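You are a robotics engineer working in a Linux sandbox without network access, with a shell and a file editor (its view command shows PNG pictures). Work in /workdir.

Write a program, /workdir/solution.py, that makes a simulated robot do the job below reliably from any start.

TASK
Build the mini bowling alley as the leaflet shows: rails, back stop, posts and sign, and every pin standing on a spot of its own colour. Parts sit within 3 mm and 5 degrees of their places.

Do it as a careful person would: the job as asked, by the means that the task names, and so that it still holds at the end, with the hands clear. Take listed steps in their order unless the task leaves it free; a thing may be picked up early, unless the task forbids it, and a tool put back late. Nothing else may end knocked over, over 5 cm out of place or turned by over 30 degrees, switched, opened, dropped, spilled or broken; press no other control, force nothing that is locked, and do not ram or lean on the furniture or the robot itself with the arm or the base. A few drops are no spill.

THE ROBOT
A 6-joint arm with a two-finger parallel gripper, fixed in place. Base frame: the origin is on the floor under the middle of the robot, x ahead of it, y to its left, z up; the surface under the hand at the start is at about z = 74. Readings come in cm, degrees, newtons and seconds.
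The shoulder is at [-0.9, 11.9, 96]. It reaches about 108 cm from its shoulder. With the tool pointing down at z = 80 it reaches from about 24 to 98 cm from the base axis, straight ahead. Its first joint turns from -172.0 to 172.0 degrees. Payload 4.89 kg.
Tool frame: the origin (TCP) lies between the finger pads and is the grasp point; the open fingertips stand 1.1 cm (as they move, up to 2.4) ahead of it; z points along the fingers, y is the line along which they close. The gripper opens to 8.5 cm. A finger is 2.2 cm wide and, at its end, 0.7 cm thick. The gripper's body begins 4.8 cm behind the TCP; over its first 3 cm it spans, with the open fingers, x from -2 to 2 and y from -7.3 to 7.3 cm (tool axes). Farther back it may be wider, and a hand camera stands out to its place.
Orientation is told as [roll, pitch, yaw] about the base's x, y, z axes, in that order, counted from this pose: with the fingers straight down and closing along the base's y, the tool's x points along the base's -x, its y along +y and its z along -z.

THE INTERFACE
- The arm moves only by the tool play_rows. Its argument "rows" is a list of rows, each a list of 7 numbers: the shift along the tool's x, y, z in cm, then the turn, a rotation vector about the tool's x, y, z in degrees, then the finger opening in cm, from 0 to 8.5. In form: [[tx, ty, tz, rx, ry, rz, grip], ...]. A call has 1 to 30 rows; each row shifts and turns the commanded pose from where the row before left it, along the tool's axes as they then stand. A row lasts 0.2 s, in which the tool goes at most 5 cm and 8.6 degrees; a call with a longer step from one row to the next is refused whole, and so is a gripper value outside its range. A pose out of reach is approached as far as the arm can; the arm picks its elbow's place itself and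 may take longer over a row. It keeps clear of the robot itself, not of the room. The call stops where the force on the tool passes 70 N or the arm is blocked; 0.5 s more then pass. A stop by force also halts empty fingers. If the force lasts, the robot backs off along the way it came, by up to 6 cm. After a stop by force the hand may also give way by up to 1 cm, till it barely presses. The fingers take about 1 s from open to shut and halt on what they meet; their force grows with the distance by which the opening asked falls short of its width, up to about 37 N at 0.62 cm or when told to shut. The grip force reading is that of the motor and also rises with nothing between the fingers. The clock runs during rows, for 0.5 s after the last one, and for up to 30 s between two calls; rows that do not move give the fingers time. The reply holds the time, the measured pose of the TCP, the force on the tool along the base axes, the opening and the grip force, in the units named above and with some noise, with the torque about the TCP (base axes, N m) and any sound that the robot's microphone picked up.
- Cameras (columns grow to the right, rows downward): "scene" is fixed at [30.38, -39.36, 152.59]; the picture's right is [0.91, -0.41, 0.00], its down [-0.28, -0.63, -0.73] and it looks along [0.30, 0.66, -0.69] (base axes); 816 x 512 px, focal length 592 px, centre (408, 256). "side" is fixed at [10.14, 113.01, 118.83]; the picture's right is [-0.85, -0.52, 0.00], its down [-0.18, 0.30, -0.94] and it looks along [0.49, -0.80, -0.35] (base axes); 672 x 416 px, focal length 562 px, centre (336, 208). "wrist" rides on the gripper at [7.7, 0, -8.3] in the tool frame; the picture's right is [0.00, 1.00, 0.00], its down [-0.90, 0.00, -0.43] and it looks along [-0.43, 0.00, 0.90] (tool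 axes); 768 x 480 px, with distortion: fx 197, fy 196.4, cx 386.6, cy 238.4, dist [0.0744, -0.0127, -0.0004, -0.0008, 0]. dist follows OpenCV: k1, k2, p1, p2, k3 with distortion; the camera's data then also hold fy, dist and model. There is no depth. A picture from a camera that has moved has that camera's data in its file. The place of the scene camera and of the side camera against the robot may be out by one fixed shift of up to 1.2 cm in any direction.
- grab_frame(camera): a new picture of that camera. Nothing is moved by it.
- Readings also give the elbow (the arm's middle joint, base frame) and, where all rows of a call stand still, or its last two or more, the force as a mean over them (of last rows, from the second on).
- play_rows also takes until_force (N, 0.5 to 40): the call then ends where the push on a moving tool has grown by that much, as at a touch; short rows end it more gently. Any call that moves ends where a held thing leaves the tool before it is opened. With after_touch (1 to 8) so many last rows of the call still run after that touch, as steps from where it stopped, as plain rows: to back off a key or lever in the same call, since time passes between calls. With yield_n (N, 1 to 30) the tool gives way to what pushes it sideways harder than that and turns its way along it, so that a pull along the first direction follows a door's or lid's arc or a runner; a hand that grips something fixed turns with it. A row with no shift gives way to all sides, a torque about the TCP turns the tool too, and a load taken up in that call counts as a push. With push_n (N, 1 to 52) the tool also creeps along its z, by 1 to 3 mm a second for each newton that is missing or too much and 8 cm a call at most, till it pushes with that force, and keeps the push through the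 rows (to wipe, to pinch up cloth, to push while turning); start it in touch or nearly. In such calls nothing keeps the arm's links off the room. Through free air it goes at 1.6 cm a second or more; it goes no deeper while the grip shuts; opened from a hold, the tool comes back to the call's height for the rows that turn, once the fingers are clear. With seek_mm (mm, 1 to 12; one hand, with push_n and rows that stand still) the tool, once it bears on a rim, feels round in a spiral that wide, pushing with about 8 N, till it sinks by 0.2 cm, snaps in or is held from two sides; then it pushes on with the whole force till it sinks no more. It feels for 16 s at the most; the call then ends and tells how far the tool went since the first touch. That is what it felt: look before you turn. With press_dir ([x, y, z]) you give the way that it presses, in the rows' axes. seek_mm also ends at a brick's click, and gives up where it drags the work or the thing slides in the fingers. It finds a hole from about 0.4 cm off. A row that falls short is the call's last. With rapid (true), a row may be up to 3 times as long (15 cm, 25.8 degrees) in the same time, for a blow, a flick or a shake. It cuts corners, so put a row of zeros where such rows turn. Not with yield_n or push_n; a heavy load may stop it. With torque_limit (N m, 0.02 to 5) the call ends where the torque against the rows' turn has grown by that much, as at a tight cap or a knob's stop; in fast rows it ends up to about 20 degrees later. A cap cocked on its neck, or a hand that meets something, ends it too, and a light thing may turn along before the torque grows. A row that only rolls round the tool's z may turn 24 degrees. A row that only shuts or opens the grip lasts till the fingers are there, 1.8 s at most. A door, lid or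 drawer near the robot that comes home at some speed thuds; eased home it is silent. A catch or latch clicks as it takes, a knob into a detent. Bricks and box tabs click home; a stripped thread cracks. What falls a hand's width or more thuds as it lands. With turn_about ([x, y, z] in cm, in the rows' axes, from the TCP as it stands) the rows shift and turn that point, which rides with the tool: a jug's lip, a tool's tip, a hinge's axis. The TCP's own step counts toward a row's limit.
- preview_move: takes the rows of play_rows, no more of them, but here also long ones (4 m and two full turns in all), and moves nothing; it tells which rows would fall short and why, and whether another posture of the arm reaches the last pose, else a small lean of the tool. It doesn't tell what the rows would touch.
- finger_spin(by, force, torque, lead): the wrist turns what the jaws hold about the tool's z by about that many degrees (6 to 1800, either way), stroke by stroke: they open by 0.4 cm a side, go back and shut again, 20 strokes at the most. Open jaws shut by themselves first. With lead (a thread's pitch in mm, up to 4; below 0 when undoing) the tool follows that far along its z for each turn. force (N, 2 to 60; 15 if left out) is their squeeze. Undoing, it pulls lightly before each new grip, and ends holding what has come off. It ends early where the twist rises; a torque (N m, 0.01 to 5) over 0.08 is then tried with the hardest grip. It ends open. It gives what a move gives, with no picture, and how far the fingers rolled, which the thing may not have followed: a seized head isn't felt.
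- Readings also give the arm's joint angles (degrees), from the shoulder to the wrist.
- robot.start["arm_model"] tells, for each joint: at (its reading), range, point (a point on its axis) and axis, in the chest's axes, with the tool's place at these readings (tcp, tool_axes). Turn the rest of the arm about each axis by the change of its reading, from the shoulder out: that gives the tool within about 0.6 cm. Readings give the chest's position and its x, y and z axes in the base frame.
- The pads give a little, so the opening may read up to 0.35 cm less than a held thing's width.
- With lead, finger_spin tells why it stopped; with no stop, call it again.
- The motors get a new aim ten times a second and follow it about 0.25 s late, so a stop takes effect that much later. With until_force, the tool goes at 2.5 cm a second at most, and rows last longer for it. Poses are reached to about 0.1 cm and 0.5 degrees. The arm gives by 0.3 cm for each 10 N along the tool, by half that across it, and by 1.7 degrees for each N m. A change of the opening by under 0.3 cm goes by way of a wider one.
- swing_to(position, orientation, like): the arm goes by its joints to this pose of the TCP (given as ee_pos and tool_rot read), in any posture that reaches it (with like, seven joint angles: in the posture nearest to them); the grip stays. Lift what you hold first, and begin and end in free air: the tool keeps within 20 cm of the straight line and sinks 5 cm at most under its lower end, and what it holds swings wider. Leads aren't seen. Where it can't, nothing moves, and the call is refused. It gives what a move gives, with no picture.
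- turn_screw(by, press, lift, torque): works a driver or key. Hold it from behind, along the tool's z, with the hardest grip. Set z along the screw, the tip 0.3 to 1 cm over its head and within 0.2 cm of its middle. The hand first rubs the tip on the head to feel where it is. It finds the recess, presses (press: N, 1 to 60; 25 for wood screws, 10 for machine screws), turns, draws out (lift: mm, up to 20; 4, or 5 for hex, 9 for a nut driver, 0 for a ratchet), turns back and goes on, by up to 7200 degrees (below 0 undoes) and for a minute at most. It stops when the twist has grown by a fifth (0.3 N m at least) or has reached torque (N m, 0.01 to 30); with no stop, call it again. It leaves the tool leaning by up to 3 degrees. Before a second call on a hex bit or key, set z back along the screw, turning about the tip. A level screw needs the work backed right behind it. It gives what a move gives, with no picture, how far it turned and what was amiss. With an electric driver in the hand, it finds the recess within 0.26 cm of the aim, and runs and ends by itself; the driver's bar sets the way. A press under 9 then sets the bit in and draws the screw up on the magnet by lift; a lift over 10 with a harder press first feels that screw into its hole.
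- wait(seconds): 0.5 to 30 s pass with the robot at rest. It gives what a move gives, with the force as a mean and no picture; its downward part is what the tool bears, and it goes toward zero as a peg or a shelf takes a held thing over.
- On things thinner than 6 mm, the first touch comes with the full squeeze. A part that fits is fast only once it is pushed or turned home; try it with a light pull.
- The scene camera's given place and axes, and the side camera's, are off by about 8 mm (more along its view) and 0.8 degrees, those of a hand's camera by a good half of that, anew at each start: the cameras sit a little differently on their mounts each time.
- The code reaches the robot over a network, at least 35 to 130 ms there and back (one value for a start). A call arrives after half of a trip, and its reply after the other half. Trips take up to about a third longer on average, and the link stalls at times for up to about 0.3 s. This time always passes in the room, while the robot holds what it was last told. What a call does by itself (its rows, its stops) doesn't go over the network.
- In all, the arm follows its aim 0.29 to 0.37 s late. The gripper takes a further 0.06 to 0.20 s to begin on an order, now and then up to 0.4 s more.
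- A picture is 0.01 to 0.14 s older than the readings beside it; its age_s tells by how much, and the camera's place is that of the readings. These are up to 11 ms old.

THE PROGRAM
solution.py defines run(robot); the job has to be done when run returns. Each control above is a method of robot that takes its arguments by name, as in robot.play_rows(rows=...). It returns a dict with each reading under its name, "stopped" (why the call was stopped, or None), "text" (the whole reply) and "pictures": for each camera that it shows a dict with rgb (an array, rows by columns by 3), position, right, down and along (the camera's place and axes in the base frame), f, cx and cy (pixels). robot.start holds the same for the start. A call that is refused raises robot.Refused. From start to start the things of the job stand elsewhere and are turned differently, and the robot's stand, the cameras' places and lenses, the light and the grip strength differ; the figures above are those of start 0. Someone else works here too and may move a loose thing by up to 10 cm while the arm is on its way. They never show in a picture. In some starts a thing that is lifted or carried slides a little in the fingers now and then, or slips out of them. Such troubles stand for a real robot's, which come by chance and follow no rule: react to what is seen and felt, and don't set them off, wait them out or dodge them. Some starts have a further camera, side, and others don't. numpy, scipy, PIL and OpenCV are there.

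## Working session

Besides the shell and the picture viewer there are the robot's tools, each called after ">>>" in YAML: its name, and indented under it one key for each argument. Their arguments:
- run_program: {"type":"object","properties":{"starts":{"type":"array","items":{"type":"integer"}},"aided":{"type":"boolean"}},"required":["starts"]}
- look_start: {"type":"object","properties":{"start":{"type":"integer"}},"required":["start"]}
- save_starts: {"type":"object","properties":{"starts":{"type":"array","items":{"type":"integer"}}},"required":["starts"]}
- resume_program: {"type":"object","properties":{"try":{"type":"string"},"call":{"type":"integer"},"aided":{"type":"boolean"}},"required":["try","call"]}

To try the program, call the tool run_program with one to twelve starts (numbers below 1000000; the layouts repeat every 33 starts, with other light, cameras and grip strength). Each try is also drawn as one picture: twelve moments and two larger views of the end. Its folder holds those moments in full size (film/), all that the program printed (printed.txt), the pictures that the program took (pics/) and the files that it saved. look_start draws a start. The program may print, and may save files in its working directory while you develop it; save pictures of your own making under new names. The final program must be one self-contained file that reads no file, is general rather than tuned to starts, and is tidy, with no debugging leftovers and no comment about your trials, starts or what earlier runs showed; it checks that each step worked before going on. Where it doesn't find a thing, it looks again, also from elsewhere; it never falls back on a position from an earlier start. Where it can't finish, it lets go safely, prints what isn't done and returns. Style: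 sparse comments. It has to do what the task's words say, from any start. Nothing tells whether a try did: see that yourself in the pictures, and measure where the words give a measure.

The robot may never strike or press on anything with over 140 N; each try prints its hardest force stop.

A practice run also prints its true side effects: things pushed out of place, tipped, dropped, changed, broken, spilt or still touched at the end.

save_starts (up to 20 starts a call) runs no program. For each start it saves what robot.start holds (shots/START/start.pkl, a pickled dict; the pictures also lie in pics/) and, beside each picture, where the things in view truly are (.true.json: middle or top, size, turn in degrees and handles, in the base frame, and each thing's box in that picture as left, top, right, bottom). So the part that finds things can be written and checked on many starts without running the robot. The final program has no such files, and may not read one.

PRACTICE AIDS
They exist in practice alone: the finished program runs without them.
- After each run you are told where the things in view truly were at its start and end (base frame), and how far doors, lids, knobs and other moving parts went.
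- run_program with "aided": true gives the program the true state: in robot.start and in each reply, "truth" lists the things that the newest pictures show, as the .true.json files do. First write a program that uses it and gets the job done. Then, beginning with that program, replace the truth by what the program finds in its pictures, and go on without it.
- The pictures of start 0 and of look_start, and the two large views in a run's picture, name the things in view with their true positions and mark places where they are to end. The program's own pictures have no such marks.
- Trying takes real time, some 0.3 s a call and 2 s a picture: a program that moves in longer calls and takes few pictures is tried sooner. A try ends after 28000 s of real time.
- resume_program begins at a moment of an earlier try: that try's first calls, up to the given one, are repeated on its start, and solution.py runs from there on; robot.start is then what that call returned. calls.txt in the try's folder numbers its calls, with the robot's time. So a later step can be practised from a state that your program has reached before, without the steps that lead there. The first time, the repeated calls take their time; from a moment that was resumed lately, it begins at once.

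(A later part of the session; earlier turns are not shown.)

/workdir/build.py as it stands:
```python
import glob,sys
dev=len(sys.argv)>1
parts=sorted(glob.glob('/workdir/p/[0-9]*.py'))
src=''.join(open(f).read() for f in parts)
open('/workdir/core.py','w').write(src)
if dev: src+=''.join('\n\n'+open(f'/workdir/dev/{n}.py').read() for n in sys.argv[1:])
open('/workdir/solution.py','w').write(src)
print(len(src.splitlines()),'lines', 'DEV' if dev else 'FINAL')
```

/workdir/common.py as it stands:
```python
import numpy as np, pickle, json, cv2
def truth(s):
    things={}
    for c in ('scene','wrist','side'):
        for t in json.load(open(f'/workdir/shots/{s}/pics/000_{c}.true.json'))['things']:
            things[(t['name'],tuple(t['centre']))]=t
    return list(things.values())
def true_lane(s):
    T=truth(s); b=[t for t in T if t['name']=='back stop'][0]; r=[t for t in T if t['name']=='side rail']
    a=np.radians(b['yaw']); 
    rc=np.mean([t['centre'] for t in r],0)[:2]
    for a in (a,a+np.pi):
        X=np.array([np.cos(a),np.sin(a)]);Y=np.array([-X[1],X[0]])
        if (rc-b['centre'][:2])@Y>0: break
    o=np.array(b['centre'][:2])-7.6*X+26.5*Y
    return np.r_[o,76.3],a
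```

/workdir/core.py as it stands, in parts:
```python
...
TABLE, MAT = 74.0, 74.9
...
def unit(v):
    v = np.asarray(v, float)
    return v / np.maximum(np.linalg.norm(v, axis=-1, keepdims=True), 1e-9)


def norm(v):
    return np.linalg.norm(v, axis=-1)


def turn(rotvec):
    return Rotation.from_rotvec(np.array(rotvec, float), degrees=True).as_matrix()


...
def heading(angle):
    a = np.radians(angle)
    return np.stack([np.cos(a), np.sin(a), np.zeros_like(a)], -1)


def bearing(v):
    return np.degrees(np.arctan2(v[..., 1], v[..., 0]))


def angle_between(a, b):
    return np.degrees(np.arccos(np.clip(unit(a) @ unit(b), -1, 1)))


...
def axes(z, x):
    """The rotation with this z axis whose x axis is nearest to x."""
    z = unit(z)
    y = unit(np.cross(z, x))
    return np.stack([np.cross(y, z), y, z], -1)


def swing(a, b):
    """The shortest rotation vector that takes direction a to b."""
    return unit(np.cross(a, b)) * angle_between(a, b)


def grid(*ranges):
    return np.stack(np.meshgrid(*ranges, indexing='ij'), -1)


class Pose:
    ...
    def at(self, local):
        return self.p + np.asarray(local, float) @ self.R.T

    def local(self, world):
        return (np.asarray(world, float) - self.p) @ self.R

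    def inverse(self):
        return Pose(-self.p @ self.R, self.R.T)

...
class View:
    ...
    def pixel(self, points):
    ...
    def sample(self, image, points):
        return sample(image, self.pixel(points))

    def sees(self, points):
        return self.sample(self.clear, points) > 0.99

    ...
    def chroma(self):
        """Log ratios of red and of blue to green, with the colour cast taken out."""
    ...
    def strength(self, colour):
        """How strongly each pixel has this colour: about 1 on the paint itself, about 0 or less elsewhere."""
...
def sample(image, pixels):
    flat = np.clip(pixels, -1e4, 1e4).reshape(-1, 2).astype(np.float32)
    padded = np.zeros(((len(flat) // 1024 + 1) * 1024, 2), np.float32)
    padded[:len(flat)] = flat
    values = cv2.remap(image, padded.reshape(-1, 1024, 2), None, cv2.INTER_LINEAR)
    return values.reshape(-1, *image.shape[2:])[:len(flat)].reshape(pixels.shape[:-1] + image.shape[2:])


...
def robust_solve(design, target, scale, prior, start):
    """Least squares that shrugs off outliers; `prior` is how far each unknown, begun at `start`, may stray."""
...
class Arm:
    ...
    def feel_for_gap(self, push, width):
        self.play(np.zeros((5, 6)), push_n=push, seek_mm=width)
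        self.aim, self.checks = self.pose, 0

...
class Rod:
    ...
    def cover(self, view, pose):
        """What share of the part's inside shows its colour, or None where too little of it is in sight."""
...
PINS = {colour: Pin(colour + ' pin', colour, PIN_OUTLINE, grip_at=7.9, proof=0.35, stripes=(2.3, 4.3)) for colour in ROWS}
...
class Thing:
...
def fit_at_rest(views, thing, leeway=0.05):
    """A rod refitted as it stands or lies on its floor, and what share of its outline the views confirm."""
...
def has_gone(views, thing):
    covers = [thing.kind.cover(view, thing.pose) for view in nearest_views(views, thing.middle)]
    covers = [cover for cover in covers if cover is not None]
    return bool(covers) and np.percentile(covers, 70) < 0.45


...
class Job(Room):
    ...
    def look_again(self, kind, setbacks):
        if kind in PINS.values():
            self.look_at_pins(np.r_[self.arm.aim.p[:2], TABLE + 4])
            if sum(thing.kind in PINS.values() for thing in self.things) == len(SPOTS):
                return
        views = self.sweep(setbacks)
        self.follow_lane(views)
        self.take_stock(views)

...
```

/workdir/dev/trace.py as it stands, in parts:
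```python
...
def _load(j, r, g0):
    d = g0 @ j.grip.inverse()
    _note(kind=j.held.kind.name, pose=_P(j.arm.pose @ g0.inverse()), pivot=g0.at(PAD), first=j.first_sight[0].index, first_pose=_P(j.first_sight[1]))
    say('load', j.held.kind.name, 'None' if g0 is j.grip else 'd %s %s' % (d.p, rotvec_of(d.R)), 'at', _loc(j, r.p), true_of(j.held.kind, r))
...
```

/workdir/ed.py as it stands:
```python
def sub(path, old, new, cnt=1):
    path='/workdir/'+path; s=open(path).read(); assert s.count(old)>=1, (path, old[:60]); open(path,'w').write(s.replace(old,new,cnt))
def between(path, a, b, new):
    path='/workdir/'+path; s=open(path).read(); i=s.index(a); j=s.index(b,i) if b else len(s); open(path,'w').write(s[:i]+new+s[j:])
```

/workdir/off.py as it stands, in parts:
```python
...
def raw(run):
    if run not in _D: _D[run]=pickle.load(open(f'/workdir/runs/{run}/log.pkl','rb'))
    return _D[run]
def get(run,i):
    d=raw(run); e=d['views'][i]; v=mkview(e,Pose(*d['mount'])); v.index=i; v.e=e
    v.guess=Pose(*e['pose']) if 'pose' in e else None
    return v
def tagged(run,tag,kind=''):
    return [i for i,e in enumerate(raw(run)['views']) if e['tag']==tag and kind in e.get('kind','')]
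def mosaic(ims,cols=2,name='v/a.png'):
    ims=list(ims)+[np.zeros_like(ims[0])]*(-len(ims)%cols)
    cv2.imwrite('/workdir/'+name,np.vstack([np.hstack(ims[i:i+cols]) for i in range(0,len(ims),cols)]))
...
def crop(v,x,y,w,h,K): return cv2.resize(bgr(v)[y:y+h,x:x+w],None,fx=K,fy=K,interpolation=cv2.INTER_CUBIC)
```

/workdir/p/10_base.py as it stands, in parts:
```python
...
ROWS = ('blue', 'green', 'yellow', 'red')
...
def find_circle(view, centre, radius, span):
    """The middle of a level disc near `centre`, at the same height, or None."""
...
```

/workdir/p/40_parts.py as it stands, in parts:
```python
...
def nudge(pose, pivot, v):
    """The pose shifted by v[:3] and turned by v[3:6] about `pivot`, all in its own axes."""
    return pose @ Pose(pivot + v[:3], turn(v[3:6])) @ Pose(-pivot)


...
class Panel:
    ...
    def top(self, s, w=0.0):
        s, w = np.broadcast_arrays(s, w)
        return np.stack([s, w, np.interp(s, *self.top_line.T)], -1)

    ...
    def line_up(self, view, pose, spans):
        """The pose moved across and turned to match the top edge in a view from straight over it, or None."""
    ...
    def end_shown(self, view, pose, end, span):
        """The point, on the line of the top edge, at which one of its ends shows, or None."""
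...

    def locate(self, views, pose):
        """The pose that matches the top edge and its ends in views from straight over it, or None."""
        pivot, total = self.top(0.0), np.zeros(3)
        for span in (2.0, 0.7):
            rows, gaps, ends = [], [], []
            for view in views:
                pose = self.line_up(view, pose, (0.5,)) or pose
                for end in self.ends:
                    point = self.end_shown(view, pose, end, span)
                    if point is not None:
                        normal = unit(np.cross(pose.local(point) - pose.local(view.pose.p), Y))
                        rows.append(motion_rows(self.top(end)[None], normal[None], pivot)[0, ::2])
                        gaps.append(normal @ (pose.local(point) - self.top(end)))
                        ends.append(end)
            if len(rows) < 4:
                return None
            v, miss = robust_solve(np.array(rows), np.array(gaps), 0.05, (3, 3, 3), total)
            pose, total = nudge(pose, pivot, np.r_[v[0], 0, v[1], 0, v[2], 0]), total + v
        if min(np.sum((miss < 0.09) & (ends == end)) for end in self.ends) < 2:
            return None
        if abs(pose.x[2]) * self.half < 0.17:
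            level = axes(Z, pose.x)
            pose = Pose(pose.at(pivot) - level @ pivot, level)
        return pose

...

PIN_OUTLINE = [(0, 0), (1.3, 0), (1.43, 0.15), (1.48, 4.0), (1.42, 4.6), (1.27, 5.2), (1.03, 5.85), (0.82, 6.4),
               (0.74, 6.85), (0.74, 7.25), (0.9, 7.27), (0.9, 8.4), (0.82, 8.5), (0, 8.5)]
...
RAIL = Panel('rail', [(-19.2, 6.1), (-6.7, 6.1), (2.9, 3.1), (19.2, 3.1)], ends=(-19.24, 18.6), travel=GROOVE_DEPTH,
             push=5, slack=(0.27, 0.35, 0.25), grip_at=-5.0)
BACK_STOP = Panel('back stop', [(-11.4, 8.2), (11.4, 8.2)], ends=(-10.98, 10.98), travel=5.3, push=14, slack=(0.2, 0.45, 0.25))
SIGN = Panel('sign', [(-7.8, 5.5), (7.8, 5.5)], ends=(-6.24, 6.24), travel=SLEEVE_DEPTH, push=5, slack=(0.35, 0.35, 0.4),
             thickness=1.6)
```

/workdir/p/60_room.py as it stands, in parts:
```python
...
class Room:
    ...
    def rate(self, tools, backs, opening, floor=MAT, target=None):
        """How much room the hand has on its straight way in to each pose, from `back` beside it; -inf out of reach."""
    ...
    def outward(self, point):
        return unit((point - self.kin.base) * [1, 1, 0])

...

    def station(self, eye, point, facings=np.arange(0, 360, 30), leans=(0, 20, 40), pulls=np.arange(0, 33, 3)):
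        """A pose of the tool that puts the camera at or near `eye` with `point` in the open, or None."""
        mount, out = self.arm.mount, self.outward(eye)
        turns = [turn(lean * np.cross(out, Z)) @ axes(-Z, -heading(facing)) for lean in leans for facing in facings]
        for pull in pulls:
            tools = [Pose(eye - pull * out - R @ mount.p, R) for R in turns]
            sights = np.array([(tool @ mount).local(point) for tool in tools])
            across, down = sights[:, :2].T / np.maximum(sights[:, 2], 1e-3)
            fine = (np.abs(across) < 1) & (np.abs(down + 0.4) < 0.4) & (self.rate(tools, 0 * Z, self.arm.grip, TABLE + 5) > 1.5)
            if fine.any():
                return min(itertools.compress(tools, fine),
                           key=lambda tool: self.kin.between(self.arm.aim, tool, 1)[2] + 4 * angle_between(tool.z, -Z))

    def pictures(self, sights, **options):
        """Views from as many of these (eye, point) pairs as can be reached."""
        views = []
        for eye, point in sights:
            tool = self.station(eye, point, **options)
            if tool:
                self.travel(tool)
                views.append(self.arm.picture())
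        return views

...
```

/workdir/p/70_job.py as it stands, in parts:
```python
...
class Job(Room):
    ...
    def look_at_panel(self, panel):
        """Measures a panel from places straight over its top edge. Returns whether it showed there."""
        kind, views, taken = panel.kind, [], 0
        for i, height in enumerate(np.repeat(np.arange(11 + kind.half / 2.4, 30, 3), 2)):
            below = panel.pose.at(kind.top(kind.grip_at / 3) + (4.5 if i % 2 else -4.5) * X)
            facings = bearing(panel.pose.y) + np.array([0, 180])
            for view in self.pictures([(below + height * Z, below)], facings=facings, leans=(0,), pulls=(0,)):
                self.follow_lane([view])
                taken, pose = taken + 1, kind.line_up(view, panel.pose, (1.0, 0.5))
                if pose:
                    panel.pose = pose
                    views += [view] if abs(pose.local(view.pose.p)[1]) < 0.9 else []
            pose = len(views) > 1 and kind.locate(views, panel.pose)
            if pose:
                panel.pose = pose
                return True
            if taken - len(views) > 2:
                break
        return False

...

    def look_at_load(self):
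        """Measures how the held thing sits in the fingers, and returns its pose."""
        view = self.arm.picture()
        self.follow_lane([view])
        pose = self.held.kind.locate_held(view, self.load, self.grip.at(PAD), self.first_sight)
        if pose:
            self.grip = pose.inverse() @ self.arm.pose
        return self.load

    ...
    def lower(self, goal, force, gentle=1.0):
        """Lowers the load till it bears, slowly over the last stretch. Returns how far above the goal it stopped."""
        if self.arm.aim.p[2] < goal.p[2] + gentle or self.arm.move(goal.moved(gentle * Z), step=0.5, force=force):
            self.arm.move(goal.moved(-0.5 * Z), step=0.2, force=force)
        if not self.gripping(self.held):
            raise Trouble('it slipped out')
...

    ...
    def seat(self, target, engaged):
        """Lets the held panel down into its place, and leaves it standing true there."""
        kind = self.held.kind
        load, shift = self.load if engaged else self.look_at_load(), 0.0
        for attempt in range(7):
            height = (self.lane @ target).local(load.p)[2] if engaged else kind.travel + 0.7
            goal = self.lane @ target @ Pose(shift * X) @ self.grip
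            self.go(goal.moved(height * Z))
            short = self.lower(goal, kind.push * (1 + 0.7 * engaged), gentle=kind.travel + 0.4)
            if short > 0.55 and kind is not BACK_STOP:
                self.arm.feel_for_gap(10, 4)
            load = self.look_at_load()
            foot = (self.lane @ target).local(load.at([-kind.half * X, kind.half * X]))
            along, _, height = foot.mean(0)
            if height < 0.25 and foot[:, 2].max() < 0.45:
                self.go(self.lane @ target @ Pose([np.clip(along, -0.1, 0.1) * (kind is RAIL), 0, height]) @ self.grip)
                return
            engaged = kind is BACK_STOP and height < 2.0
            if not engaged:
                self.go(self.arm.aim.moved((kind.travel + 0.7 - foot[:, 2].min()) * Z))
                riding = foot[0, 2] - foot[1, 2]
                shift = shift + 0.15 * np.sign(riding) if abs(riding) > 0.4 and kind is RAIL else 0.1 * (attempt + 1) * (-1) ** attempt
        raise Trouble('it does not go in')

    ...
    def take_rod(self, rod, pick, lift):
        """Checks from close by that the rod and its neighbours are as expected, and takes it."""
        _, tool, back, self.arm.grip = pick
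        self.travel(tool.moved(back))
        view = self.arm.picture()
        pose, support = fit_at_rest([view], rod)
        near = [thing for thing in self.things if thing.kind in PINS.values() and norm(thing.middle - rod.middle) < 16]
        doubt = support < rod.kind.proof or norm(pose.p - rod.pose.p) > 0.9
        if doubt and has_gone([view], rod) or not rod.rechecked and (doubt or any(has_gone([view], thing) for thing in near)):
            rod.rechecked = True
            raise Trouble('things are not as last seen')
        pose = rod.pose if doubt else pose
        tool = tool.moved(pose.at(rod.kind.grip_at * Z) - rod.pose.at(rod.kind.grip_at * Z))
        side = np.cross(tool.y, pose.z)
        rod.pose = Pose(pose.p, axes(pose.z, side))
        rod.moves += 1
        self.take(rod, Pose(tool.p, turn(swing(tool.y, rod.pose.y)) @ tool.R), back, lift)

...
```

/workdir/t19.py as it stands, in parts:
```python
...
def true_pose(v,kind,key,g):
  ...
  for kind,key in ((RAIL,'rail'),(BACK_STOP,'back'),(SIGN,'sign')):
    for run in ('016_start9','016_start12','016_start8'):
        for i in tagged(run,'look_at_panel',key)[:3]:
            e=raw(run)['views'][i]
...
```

View /workdir/v/a.png

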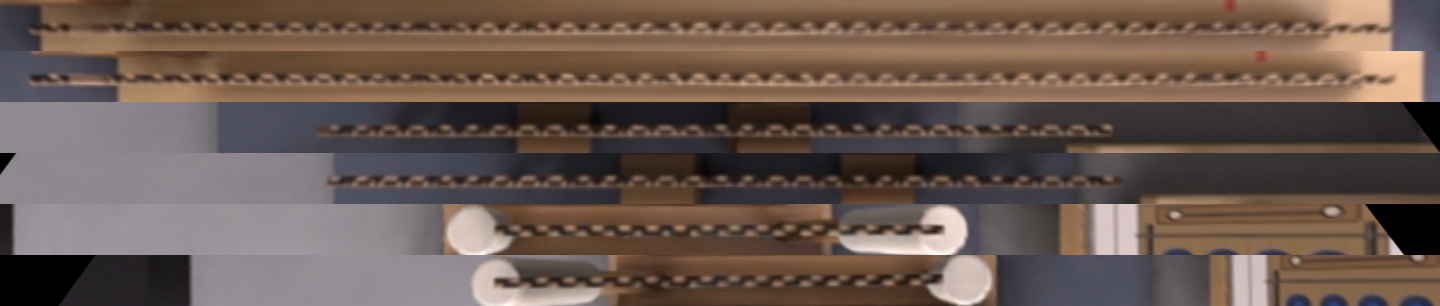

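```bash
cd /workdir && python - <<'EOF'
from ed import between as B, sub as S
P='p/40_parts.py'
B(P,'    def locate(self, views, pose):','PIN_OUTLINE = ','''    def match_ends(self, views, pose, span, rise):
        """The pose moved along, and up by about `rise` at most, to match the ends, and how many sightings agree."""
        normals, gaps = [], []
        for view, end in itertools.product(views, self.ends):
            point = self.end_shown(view, self.line_up(view, pose, (0.5,)) or pose, end, span)
            if point is not None:
                normals.append(unit(np.cross(pose.local(point) - pose.local(view.pose.p), Y)))
                gaps.append(normals[-1] @ (pose.local(point) - self.top(end)))
        if len(gaps) < 3:
            return pose, 0
        v, miss = robust_solve(np.array(normals)[:, ::2], np.array(gaps), 0.07, (3, rise), (0, 0))
        return pose @ Pose([v[0], 0, v[1]]), np.sum(miss < 0.2)

    def edge_points(self):
        return self.top(np.arange(*self.ends, self.FLUTE / 8)[:, None], np.array([-0.08, 0, 0.08]))

    def locate(self, views, pose):
        """The pose that matches the top edge in views from straight over it, or None."""
        pair = max(itertools.combinations(views, 2), key=lambda pair: abs((pair[0].pose.p - pair[1].pose.p) @ pose.x))
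        pose, pivot = self.match_ends(views, Pose(pose.p, axes(Z, pose.x)), 2.0, 3)[0], self.top(0.0)
        frames = [self.line_up(view, pose, (0.5,)) or pose for view in pair]

        def likeness(options):
            points = nudged(self.edge_points(), pivot, options)
            return alike(*(flutes(view, frame.at(points)) for view, frame in zip(pair, frames)))

        v, best = climb(likeness, np.arange(-0.55, 0.56, 0.11), np.arange(-6, 6.1, 7 / self.half))
        pose, agreeing = self.match_ends(views, nudge(frames[0], pivot, np.r_[0, 0, v[0], 0, v[1], 0]), 0.7, 1e-3)
        return pose if best > 0.4 and agreeing >= 3 and abs((pair[0].pose.p - pair[1].pose.p) @ pose.x) > 4 else None

    def locate_held(self, view, pose, pivot, first):
        """The pose in the fingers, or None. `first` is the view and the pose from when the part was gripped."""
        first_view, first_pose = first
        edge = first_pose.local((self.line_up(first_view, first_pose, (0.4,)) or first_pose).at(self.edge_points()))
        edge = edge[np.abs(edge[:, 0, 0] - first_pose.local(first_view.pose.p)[0]) < 7]
        pattern = flutes(first_view, first_pose.at(edge))

        def likeness(options):
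            points = nudged(edge, pivot, options)
            return np.max([alike(pattern, flutes(view, pose.at(points + w * Y))) for w in (-0.05, 0, 0.05)], 0) \\
                - 0.002 * np.abs(options[:, 1])

        v, best = climb(likeness, np.arange(-3.5, 1.3, 0.1), np.arange(-12, 12.1, 1))
        return nudge(pose, pivot, np.r_[0, 0, v[0], 0, v[1], 0]) if best > 0.5 else None


def nudged(points, pivot, options):
    """The points for each option of a rise and a pitch."""
    return np.einsum('nij,swj->nswi', turn(options[:, 1:] * Y), points - pivot) + pivot + options[:, None, None, :1] * Z


def flutes(view, points):
    """The fine pattern along rows of points, and where it is in sight."""
    pixels = view.pixel(points)
    light = np.sqrt(sample(view.rgb[..., 0], pixels) + 8)
    return light - uniform_filter1d(light, 8, axis=-2), uniform_filter1d(sample(view.clear, pixels), 9, axis=-2) > 0.99


def alike(a, b):
    seen = a[1] & b[1]
    both, first, second = ((p * q * seen).sum((-2, -1)) for p, q in ((a[0], b[0]), (a[0], a[0]), (b[0], b[0])))
    return both / np.sqrt(first * second + 1e-6) * (seen.sum((-2, -1)) > 150)


def climb(merit, *ranges):
    """The option of highest merit on a grid, refined, and its merit."""
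    options = grid(*ranges).reshape(-1, len(ranges))
    around = grid(*((r[1] - r[0]) * np.linspace(-1, 1, 7) for r in ranges)).reshape(-1, len(ranges))
    for fineness in (1, 0.35, 0):
        merits = merit(options)
        options = options[np.argmax(merits)] + fineness * around
    return options[0], merits.max()


''')
R='p/60_room.py'
B(R,'    def station','    def pictures','''    def station(self, eye, points, facings=np.arange(0, 360, 30), leans=(0, 20, 40), pulls=np.arange(0, 33, 3)):
        """A pose of the tool that puts the camera at or near `eye` with these points in the open, or None."""
        mount, out = self.arm.mount, self.outward(eye)
        turns = [turn(lean * np.cross(out, Z)) @ axes(-Z, -heading(facing)) for lean in leans for facing in facings]
        wide, tall = (1.0, 0.4) if np.ndim(points) == 1 else (1.55, 0.55)
        for pull in pulls:
            tools = [Pose(eye - pull * out - R @ mount.p, R) for R in turns]
            sights = np.array([(tool @ mount).local(np.atleast_2d(points)) for tool in tools])
            across, down = sights[..., :2].T / np.maximum(sights[..., 2].T, 1e-3)
            fine = ((np.abs(across) < wide) & (np.abs(down + 0.4) < tall)).all(0)
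            fine &= self.rate(tools, 0 * Z, self.arm.grip, TABLE + 5) > 1.5
            if fine.any():
                return min(itertools.compress(tools, fine),
                           key=lambda tool: self.kin.between(self.arm.aim, tool, 1)[2] + 4 * angle_between(tool.z, -Z))

''')
J='p/70_job.py'
S(J,'''            facings = bearing(panel.pose.y) + np.array([0, 180])
            for view in self.pictures([(below + height * Z, below)], facings=facings, leans=(0,), pulls=(0,)):
''','''            facings = bearing(panel.pose.y) + np.add.outer([0, 180], [0, 15, -15]).ravel()
            ends = panel.pose.at(kind.top(kind.ends + [-1, 1]))
            for view in self.pictures([(below + height * Z, ends)], facings=facings, leans=(0, 15), pulls=(0,)):
''')
S(J,"np.arange(11 + kind.half / 2.4, 30, 3)","np.arange(11 + kind.half / 2.4, 32, 3)")
S(J,'''            short = self.lower(goal, kind.push * (1 + 0.7 * engaged), gentle=kind.travel + 0.4)
            if short > 0.55 and kind is not BACK_STOP:
                self.arm.feel_for_gap(10, 4)
            load = self.look_at_load()
''','''            self.lower(goal, kind.push * (1 + 0.7 * engaged), gentle=kind.travel + 0.4)
            load = self.look_at_load()
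            if (self.lane @ target).local(load.at(kind.grip_at * X))[2] > 0.33 and kind is not BACK_STOP:
                self.arm.feel_for_gap(10, 4)
                load = self.look_at_load()
''')
S(J,"if height < 0.25 and foot[:, 2].max() < 0.45:","if height < 0.25 and (foot[:, 2].max() < 0.45 or attempt > 1):")
S(J,'''        side = np.cross(tool.y, pose.z)
        rod.pose = Pose(pose.p, axes(pose.z, side))
''','''        rod.pose = Pose(pose.p, axes(pose.z, np.cross(pose.z, tool.y)))
''')
S(J,"swing(tool.y, rod.pose.y)","swing(tool.y, -rod.pose.y)")
EOF
python build.py >/dev/null; cat > t21.py <<'EOF'
from t19 import *
for kind,key in ((RAIL,'rail'),(BACK_STOP,'back'),(SIGN,'sign')):
    for run in ('016_start9','016_start12','016_start8','016_start25'):
        out=[]
        for i in tagged(run,'look_at_panel',key)[:7]:
            e=raw(run)['views'][i]; V=[get(run,j) for j in e['views']]; g0=Pose(*e['pose'])
            t0=time.time(); p=kind.locate(V,g0); t0=time.time()-t0
            g,t=true_pose(V[-1],kind,key,g0); m=kind.top_line[:,1].max()/2*Z
            out.append('None' if p is None else '%s p%.1f/%d'%(g.local(p.at(m))-m,np.degrees(p.x[2]),t['tilt']))
        print(key,run[9:],' '.join(out).replace('  ',' '),'%.1fs'%t0)
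        out=[]
        for i in tagged(run,'look_at_load',key)[:8]:
            v=get(run,i); e=v.e
            t0=time.time(); p=kind.locate_held(v,v.guess,e['pivot'],(get(run,e['first']),Pose(*e['first_pose']))); t0=time.time()-t0
            g,t=true_pose(v,kind,key,v.guess)
            out.append('None' if p is None else 'z%.2f p%.1f/%d'%((g.local(p.at(m))-m)[2],np.degrees(p.x[2]),t['tilt']))
        print('     held',' | '.join(out),'%.1fs'%t0)
EOF
python t21.py
```

```text
rail 9 [ 0.1 -0.09 0.01] p0.0/0 [ 0.06 -0.1 -0.11] p0.0/0 [ 0.05 -0.11 -0.08] p0.2/0 [ 0.07 -0.11 -0.08] p0.1/0 [ 0.1 -0.12 -0.08] p-0.0/0 [ 0.07 -0.1 -0.06] p0.0/0 [-0.03 -0.06 0.01] p0.2/0 0.6s
     held z-0.07 p-0.0/0 | z-0.23 p-1.0/0 | z-0.04 p0.0/0 | z-0.06 p0.0/0 | z-0.01 p0.0/0 | z-0.21 p0.0/0 | z-0.10 p0.1/0 | z-0.27 p0.1/0 0.9s
rail 12 [ 0.02 -0.1  0.04] p0.2/0 [ 0.07 -0.09 0.01] p0.0/0 [ 0.09 -0.08 0.06] p0.2/0 [ 0.01 -0.09 -0.01] p0.2/0 0.8s
     held z-0.04 p-0.1/0 | z-0.07 p-0.9/0 | z0.06 p0.1/0 | z-0.03 p-0.7/1 | z-0.04 p-0.2/0 0.7s
rail 8 [ 0.1 -0.14 0.05] p-0.1/0 [ 0.02 -0.08 0.01] p0.0/0 None [-0.02 -0.05 0.06] p0.1/0 [-0.08 -0.05 0.07] p0.0/0 0.6s
     held z-0.01 p-0.3/0 | z-0.13 p-1.6/0 | z0.02 p0.2/0 | z0.01 p0.6/0 0.7s
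rail 25 [ 0.1 -0.1 -0.03] p0.0/0 [ 0.08 -0.1 -0.04] p0.0/0 [ 0.1 -0.1  0.01] p-0.0/0 [ 0.05 -0.1 -0.09] p-0.1/0 0.6s
     held z-0.21 p-0.1/1 | z-0.01 p1.7/0 | z0.43 p3.6/0 | z0.52 p3.0/1 | z-0.06 p0.5/1 | z-0.03 p0.5/1 | z0.61 p4.4/0 | z1.49 p8.8/1 0.8s
back 9 [-0.01 -0.05 -0.05] p0.0/0 [-0.08 -0.05 -0.03] p0.0/0 [ 0.02 -0.1  0.02] p-0.0/0 [-0.04 -0.09 -0.03] p-0.1/0 [-0.03 -0.06 -0.05] p-0.1/0 [-0.07 -0.06 -0.04] p-0.1/0 [-0.02 -0.06 -0.03] p0.1/0 0.2s
     held z0.23 p3.1/1 | z-0.34 p-0.0/0 | z-0.03 p-0.1/0 | z-0.03 p0.5/0 | z-0.07 p0.1/0 | z-0.04 p-0.0/0 | z-0.09 p-0.0/0 0.4s
back 12 [ 0.  -0.07 -0.04] p-0.1/0 [-0.09 -0.07 0.01] p-0.1/0 [ 0.05 -0.1  0.05] p0.1/0 [-0.06 -0.1  0.05] p0.1/0 0.2s
     held z-0.04 p-0.0/1 | z-0.03 p1.5/0 0.5s
back 8 [ 0.02 -0.11 0.02] p-0.0/0 [-0.01 -0.12 0. ] p-0.1/0 [-0.05 -0.03 0.01] p0.2/0 [-0.15 -0.02 0.01] p0.2/0 [ 0.02 -0.11 0.1 ] p0.0/0 [-0.  -0.11 -0.03] p-0.1/0 0.2s
     held z-0.01 p-0.0/2 | z0.09 p3.0/0 | z-0.04 p-0.0/0 0.4s
back 25  0.4s
     held  0.4s
sign 9 [ 0.06 -0.53 -0.06] p3.9/11 [ 0.02 -0.02 0.01] p-0.1/0 0.1s
     held None | None 0.3s
sign 12 [ 0.05 0.01 -0.03] p3.6/4 [-0.03 -0.02 0.04] p0.1/0 [-0.  -0.03 0.05] p-0.3/0 0.1s
     held None | None 0.3s
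sign 8 [-0.02 0.01 0.05] p0.2/0 [0.  0.01 0.05] p0.2/0 [0.01 0.01 0.03] p0.1/0 [-0.03 -0.01 0.11] p0.1/0 [-0.02 -0.01 0.09] p0.1/0 0.1s
     held None | None 0.3s
sign 25  0.3s
     held  0.3s
```

```bash
cd /workdir && cat > t22.py <<'EOF'
from off import *
def tpins(v):
    out=[]
    for t in v.truth:
        if 'pin' in t['name'] and t['tilt']<5: out.append(Thing(PINS[t['name'].split()[0]],Pose(np.array(t['centre'])-4.22*Z)))
    return out
if __name__=='__main__':
  for run in ('016_start9','016_start12','016_start8'):
    for tag in ('take_rod','set_pin'):
        out=[]
        for i in tagged(run,tag):
            v=get(run,i); P=tpins(v)
            if not P: continue
            line=lambda p: norm(np.cross(p.pose.at(7.9*Z)-v.tool.p,v.tool.z))
            p=min(P,key=line)
            if line(p)>1.5: continue
            pose,sup=fit_at_rest([v],p,0.05 if tag=='take_rod' else 0.01)
            gone=[(q.kind.name[0],round(float(q.kind.cover(v,q.pose)),2)) for q in P if norm(q.middle-p.middle)<16 and has_gone([v],q)]
            out.append('%d%s %.2f e%.2f%s'%(i,p.kind.name[0],sup,norm((pose.p-p.pose.p)[:2]),gone or ''))
        print(run,tag,' | '.join(out))
EOF
python t22.py
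```

```text
016_start9 take_rod 116b 0.25 e0.11 | 121b 0.78 e0.06 | 124b 0.38 e0.11 | 131b 0.46 e0.06 | 134b 0.29 e0.12 | 139b 0.21 e0.15
016_start9 set_pin 123b 0.37 e0.08 | 126b 0.21 e0.05 | 133b 0.37 e0.06 | 141b 0.42 e0.03[('b', 0.43), ('b', 0.3), ('b', 0.27)]
016_start12 take_rod 75b 0.52 e0.07 | 78b 0.72 e0.10 | 85b 0.38 e0.18 | 92b 0.55 e0.09 | 99g 0.54 e0.07 | 102g 0.74 e0.07 | 109g 0.51 e0.26 | 115g 0.55 e0.02[('g', 0.35), ('b', 0.27)] | 120b 0.50 e0.04 | 127b 0.49 e0.06 | 134g 0.32 e0.13 | 140g 0.55 e0.03[('g', 0.36), ('b', 0.33)] | 147g 0.33 e0.13 | 154g 0.48 e0.07 | 157g 0.86 e0.05 | 164y 0.80 e0.05 | 171y 0.80 e0.10 | 178r 0.82 e0.03 | 185b 0.49 e0.03 | 192b 0.52 e0.08 | 195g 0.19 e0.11
016_start12 set_pin 77b 0.42 e0.05 | 80b 0.00 e0.00[('b', 0.33), ('b', 0.08)] | 87b 0.36 e0.01 | 94b 0.00 e0.00[('b', 0.4), ('b', 0.27), ('b', 0.43)] | 101g 0.62 e0.15 | 104g 0.18 e0.08 | 122b 0.00 e0.00[('b', 0.43), ('b', 0.27), ('b', 0.43)] | 129b 0.00 e0.00[('b', 0.37), ('b', 0.43), ('b', 0.23), ('b', 0.43)] | 142g 0.56 e0.03 | 149g 0.34 e0.05[('g', 0.17), ('b', 0.3)] | 156g 0.61 e0.04[('b', 0.33)] | 159g 0.40 e0.29 | 166y 0.80 e0.25 | 173y 0.71 e0.05 | 180r 0.51 e0.04 | 187b 0.18 e0.30[('b', 0.32), ('b', 0.37), ('b', 0.25)] | 194b 0.47 e0.06
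016_start8 take_rod 81b 0.76 e0.10 | 88b 0.69 e0.08 | 95b 0.56 e0.07 | 102b 0.24 e0.13 | 107b 0.29 e0.04 | 110g 0.69 e0.16 | 113g 0.69 e0.15
016_start8 set_pin 83b 0.00 e0.00[('b', 0.2)] | 90b 0.14 e0.56[('b', 0.2), ('b', 0.27)] | 97b 0.00 e0.00[('b', 0.43), ('b', 0.0), ('b', 0.03)] | 109b 0.44 e0.08[('b', 0.3), ('b', 0.0), ('b', 0.4)] | 112g 0.63 e0.11 | 115g 0.55 e0.06[('b', 0.33)]
```

```bash
cd /workdir && python - <<'EOF'
from ed import between as B, sub as S
P='p/40_parts.py'
B(P,'        first_view, first_pose = first','def flutes','''        first_view, first_pose = first
        pivot = np.r_[first_pose.local(first_view.pose.p)[0], pivot[1:]]
        edge = first_pose.local((self.line_up(first_view, first_pose, (0.4,)) or first_pose).at(self.edge_points()))
        edge = edge[(np.abs(edge[:, 0, 0] - pivot[0]) < 8) & first_view.sees(first_pose.at(edge)).all(1)]
        if len(edge) < 24:
            return None
        pattern = flutes(first_view, first_pose.at(edge))

        def likeness(options):
            return alike(pattern, flutes(view, pose.at(nudged(edge, pivot, options)))) - (options / (3, 3, 30, 60)) ** 2 @ np.ones(4)

        along = np.arange(-0.2, 0.21, 0.1)
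        v, best = climb(likeness, along, (-0.04, 0, 0.04), np.arange(-0.3, 0.31, 0.1), (-1.5, 0, 1.5))
        if best < 0.8:
            v, best = climb(likeness, along, (v[1], v[1] + 0.02), np.arange(-3.6, 1.5, 0.12), np.arange(-10, 10.1, 2.5))
        return nudge(pose, pivot, np.r_[v[0], 0, v[2], 0, v[3], 0]) if best > 0.5 else None


def nudged(points, pivot, options):
    """The points for each option of a shift and a pitch."""
    return np.einsum('nij,swj->nswi', turn(options[:, 3:] * Y), points - pivot) + pivot + options[:, None, None, :3]


''')
S(P,"(seen.sum((-2, -1)) > 150)","(seen.mean((-2, -1)) > 0.5)")
B(P,'def climb','PIN_OUTLINE','''def climb(merit, *ranges):
    """The option of highest merit on a grid, refined, and its merit."""
    options = grid(*ranges).reshape(-1, len(ranges))
    around = grid(*([0] if len(r) < 2 else (r[1] - r[0]) * np.arange(-1, 2) for r in ranges)).reshape(-1, len(ranges))
    for fineness in (0.5, 0.5, 0.25, 0.25, 0.1, 0):
        merits = merit(options)
        options = options[np.argmax(merits)] + fineness * around
    return options[0], merits.max()


''')
S(P,"climb(likeness, np.arange(-0.55, 0.56, 0.11), np.arange(-6, 6.1, 7 / self.half))","climb(likeness, [0], [0], np.arange(-0.55, 0.56, 0.11), np.arange(-6, 6.1, 7 / self.half))")
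S(P,"np.r_[0, 0, v[0], 0, v[1], 0]), 0.7, 1e-3)","np.r_[v[:3], v[3] * Y]), 0.7, 1e-3)")
EOF
python build.py >/dev/null; sed -i 's/        print(key,run\[9:\]/        if 0: print(key,run[9:]/; s/for i in tagged(run,.look_at_panel.,key)\[:7\]/m=kind.top_line[:,1].max()\/2*Z\n        for i in []/' t21.py; python t21.py
```

```text
     held z-0.09 p-0.0/0 | z-0.21 p-0.8/0 | z-0.05 p0.0/0 | z-0.06 p0.0/0 | z-0.01 p0.0/0 | z-0.24 p-0.2/0 | z-0.10 p0.1/0 | z-0.30 p-0.0/0 0.1s
     held z-0.04 p-0.1/0 | z-0.10 p-1.1/0 | z0.05 p0.2/0 | z-0.05 p-0.8/1 | z-0.04 p-0.2/0 0.1s
     held z0.01 p-0.3/0 | z-0.11 p-1.6/0 | z0.02 p0.2/0 | z0.02 p0.6/0 0.1s
     held z-0.21 p0.1/1 | z-0.03 p1.7/0 | z-0.31 p0.3/0 | z-0.27 p-0.6/1 | z-0.05 p0.6/1 | z-0.16 p0.1/1 | z-0.37 p0.2/0 | z0.05 p2.7/1 0.1s
     held z-0.01 p1.1/1 | z-0.13 p1.3/0 | z-0.03 p-0.2/0 | z-0.04 p0.6/0 | z-0.08 p0.0/0 | z-0.04 p-0.0/0 | z-0.09 p-0.1/0 0.1s
     held z-0.05 p-0.0/1 | z-0.01 p1.6/0 0.1s
     held z0.01 p0.1/2 | z0.01 p2.0/0 | z-0.04 p-0.1/0 0.1s
     held  0.1s
     held z-0.10 p0.0/1 | z-0.21 p-2.9/0 0.1s
     held z0.01 p0.2/2 | z-0.10 p-0.3/1 0.1s
     held z0.07 p0.3/1 | z0.08 p1.1/1 0.1s
     held  0.1s
```

```bash
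cd /workdir && cat > t23.py <<'EOF'
from t19 import *
import core
ims=[]
for run,kind,key,n in (('016_start8',RAIL,'rail',1),('016_start12',RAIL,'rail',1),('016_start8',BACK_STOP,'back',0),('016_start8',BACK_STOP,'back',1),('016_start12',BACK_STOP,'back',1)):
    i=tagged(run,'look_at_load',key)[n]; v=get(run,i); e=v.e; f=get(run,e['first']); fp=Pose(*e['first_pose'])
    grip=fp.inverse()@f.tool; g=v.tool@grip.inverse()
    p=kind.locate_held(v,g,e['pivot'],(f,fp))
    T=lambda v,g:true_pose(v,kind,key,g)[1]
    print(key,'first pitch %.2f'%np.degrees(fp.x[2]),T(f,fp)['tilt'],T(f,fp)['foot_top_z'],'rigid pitch %.2f'%np.degrees(g.x[2]),'found %.2f'%np.degrees(p.x[2]),g.local(p.p),T(v,g)['tilt'],T(v,g)['foot_top_z'],'cam s',g.local(v.pose.p))
    c=g.local(v.pose.p)[0]
    for w,q in ((f,fp),(v,g)):
        ims.append(w.sample(w.rgb,q.at(kind.top(np.arange(c-9,c+9,1/70)[None],np.arange(-.35,.35,1/70)[:,None])))[...,::-1].astype(np.uint8))
mosaic(ims,1)
EOF
python t23.py
```

```text
rail first pitch -0.75 1 [75.2, 81.3] rigid pitch 0.55 found -1.55 [-0.17  0.   -0.25] 0 [75.4, 81.5] cam s [-13.21  -0.12  14.58]
rail first pitch -0.54 0 [75.2, 81.3] rigid pitch 0.26 found -1.09 [-0.11 -0.   -0.15] 0 [75.4, 81.5] cam s [-12.81   0.08  13.5 ]
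back first pitch 1.76 1 [75.2, 83.4] rigid pitch -0.04 found 0.11 [ 0.02 -0.    0.02] 2 [84.2, 93.1] cam s [-8.14 -0.12 17.2 ]
back first pitch 1.76 1 [75.2, 83.4] rigid pitch 0.66 found 2.01 [ 0.14 -0.    0.04] 0 [76.3, 84.5] cam s [-8.14 -0.12 17.2 ]
back first pitch 1.36 1 [75.2, 83.4] rigid pitch 0.96 found 1.56 [0.06 0.   0.04] 0 [76.3, 84.5] cam s [-7.72  0.08 15.17]
```

View /workdir/v/a.png

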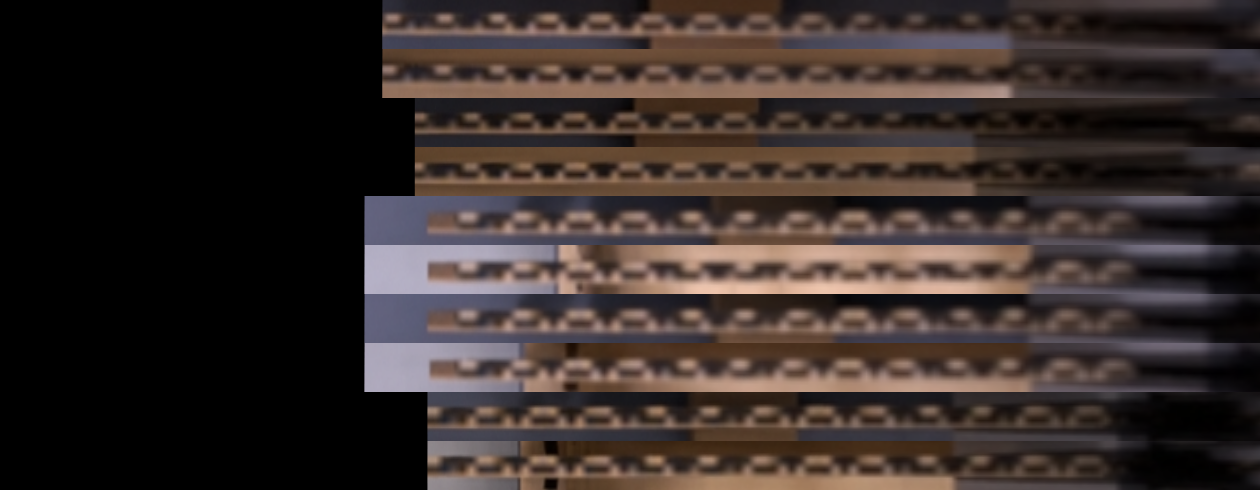

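```bash
cd /workdir && cat > t24.py <<'EOF'
from t22 import *
ims=[];ims2=[]
for run,i in (('016_start8',83),('016_start8',97),('016_start8',102),('016_start12',129),('016_start12',195),('016_start9',139)):
    v=get(run,i); P=tpins(v); p=min(P,key=lambda p: norm(np.cross(p.pose.at(7.9*Z)-v.tool.p,v.tool.z)))
    c=v.pixel(p.middle).astype(int); o=np.clip(c-[45,50],0,None)
    ims.append(crop(v,*o,90,100,3))
    s=v.strength(p.kind.colour)[o[1]:o[1]+100,o[0]:o[0]+90]
    ims2.append(cv2.resize(cv2.applyColorMap(np.clip((s+0.25)*200,0,255).astype(np.uint8),cv2.COLORMAP_JET),None,fx=3,fy=3))
    h=np.array([0.7,1.5,4.6,5.5,6.8,7.9]); print(i,v.sample(v.chroma,p.pose.at(h[:,None]*Z)).tolist().__repr__().replace('0000','')[:0],np.round(v.sample(v.chroma,p.pose.at(h[:,None]*Z)).T,2).ravel(), 'cast',np.round(np.log(v.rgb[200,300,[0,2]]+4)-np.log(v.rgb[200,300,1]+4)-v.chroma[200,300],2))
mosaic(ims+ims2,6)
EOF
python t24.py
```

```text
83  [-0.   -0.1  -0.2  -0.17 -0.28 -0.23  0.26  0.36  0.45  0.42  0.49  0.41] cast [0.02 0.11]
97  [ 0.09  0.04 -0.04 -0.07 -0.17 -0.12  0.13  0.23  0.34  0.33  0.4   0.32] cast [0.03 0.11]
102  [-0.47 -0.61 -0.64 -0.6  -0.39 -0.23  0.62  0.65  0.68  0.65  0.52  0.37] cast [0.02 0.12]
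129  [ 0.06  0.02 -0.07 -0.11 -0.29 -0.2   0.13  0.25  0.39  0.39  0.5   0.42] cast [0.04 0.04]
195  [-0.33 -0.54 -0.77 -0.7  -0.72 -0.35 -0.39 -0.45 -0.43 -0.43 -0.44 -0.23] cast [0.05 0.04]
139  [-0.47 -0.52 -0.48 -0.42 -0.38 -0.23  0.59  0.6   0.59  0.55  0.54  0.42] cast [0.02 0.1 ]
```

View /workdir/v/a.png

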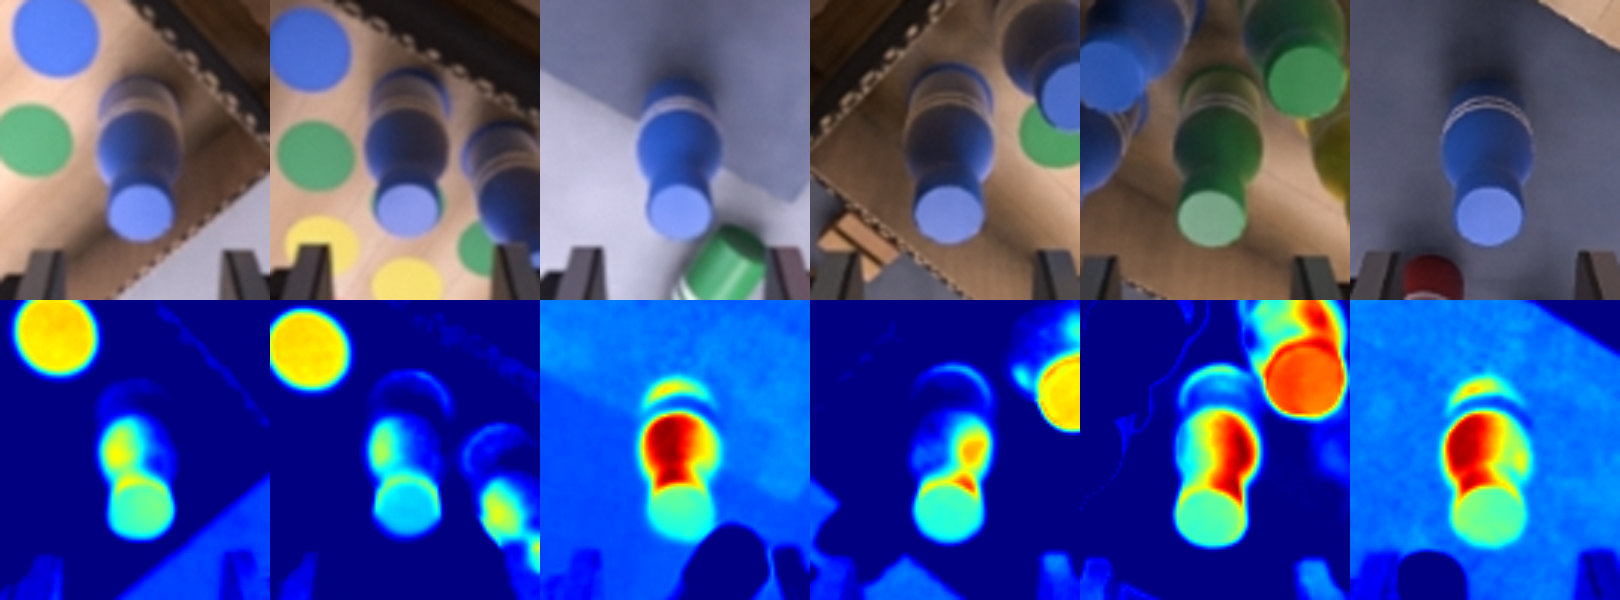

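```bash
cd /workdir && python - <<'EOF'
from ed import between as B, sub as S
B('p/10_base.py','def find_circle',None,'''def find_circle(view, centre, radius, spans, least=0.7):
    """The middle of a level disc near `centre`, at the same height, or None."""
    ring = heading(np.arange(0, 360, 7.5))
    design = np.c_[ring[:, :2], np.ones(len(ring))]
    centre = np.array(centre, float)
    for span in spans:
        radii = np.linspace(radius - span, radius + span, 31)
        pixels = view.pixel(centre + ring[:, None] * radii[:, None])
        if sample(view.clear, pixels).min() < 0.99:
            return None
        colours = sample(view.rgb, pixels)
        inner, outer = np.median(colours[:, :4].mean(1), 0), colours[:, -4:].mean(1, keepdims=True)
        contrast = norm(inner - outer)
        inside = np.clip(((colours - outer) * (inner - outer)).sum(-1) / (contrast ** 2 + 1), -0.1, 1.1)
        edge = radii[0] + (inside.sum(1) - 0.5) * (radii[1] - radii[0])
        weight = usable = (contrast[:, 0] > 18).astype(float)
        for _ in range(5):
            fit = np.linalg.lstsq(np.r_[design * weight[:, None], [Z]], np.r_[edge * weight, radius], rcond=None)[0]
            miss = np.abs(design @ fit - edge)
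            weight = usable / np.sqrt(1 + (miss / 0.03) ** 2)
        centre[:2] += fit[:2]
    find_circle.last = fit[2], np.mean(usable * (miss < 0.07))
    return centre if np.mean(usable * (miss < 0.07)) > least and abs(fit[2] - radius) < 0.1 else None
''')
S('p/30_lane.py','SPOT_RADIUS, 0.5)','SPOT_RADIUS, (0.5, 0.5, 0.5))')
EOF
python build.py >/dev/null; cat > t25.py <<'EOF'
from t22 import *
rng=np.random.default_rng(0); R=[]
for run in ('016_start9','016_start12','016_start8'):
    for tag in ('take_rod','set_pin','look_at_pins','sweep'):
        for i in tagged(run,tag)[::1 if tag in('take_rod','set_pin') else 3]:
            v=get(run,i)
            for p in tpins(v):
                top=p.pose.at(8.47*Z); d=norm(top-v.pose.p); a=angle_between(v.pose.p-top,Z)
                if not v.sees(top+1.5*heading(np.arange(0,360,45))).all() or a>60 or d>35: continue
                c=find_circle(v,top+np.r_[rng.normal(0,.15,2),0],0.87,(0.5,0.35,0.25,0.25),0.0)
                u=unit((top-v.pose.p)*[1,1,0]); e=(c-top) if c is not None else np.full(3,9.)
                R.append((d,a,e@u,e@np.cross(Z,u),*find_circle.last,float(v.sample(v.strength(p.kind.colour),top)),ROWS.index(p.kind.colour)))
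R=np.array(R); np.save('caps.npy',R); print(len(R))
for lo,hi in ((0,17),(17,23),(23,28),(28,35)):
  for a0,a1 in ((0,22),(22,42),(42,60)):
    r=R[(R[:,0]>lo)&(R[:,0]<=hi)&(R[:,1]>a0)&(R[:,1]<=a1)]
    if len(r)<5: continue
    ok=(r[:,5]>0.6)&(r[:,2]<5); e=np.hypot(r[ok,2],r[ok,3])
    print(lo,a0,'n',len(r),'ok %.2f'%ok.mean(),'along %.2f±%.2f across %.2f±%.2f'%(r[ok,2].mean(),r[ok,2].std(),r[ok,3].mean(),r[ok,3].std()),'rad %.2f'%np.median(r[ok,4]),'bad',(e>0.2).sum(),'max %.2f'%e.max())
for c in range(4): r=R[R[:,7]==c]; print(ROWS[c],np.percentile(r[:,6],[1,5,50]),'ok %.2f'%np.mean((r[:,5]>.6)&(r[:,2]<5)))
EOF
python t25.py
```

```text
388
0 0 n 38 ok 1.00 along 0.02±0.06 across 0.00±0.05 rad 0.89 bad 0 max 0.19
0 22 n 105 ok 1.00 along -0.11±1.23 across 0.02±0.14 rad 0.88 bad 2 max 12.73
0 42 n 7 ok 1.00 along -0.02±0.09 across 0.01±0.01 rad 0.88 bad 0 max 0.13
17 0 n 42 ok 1.00 along 0.02±0.04 across -0.00±0.04 rad 0.88 bad 0 max 0.11
17 22 n 69 ok 0.99 along 0.00±0.05 across 0.01±0.03 rad 0.89 bad 0 max 0.13
17 42 n 32 ok 1.00 along 0.02±0.05 across 0.00±0.04 rad 0.89 bad 0 max 0.12
23 22 n 54 ok 1.00 along -0.09±0.52 across -0.22±1.64 rad 0.89 bad 1 max 12.73
23 42 n 8 ok 1.00 along 0.04±0.05 across 0.00±0.04 rad 0.90 bad 0 max 0.13
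28 42 n 32 ok 1.00 along -0.02±0.07 across 0.01±0.04 rad 0.88 bad 2 max 0.21
blue [0.25 0.31 0.7 ] ok 1.00
green [0.33 0.42 0.78] ok 1.00
yellow [0.31 0.47 0.96] ok 0.97
red [0.34 0.48 0.96] ok 1.00
```

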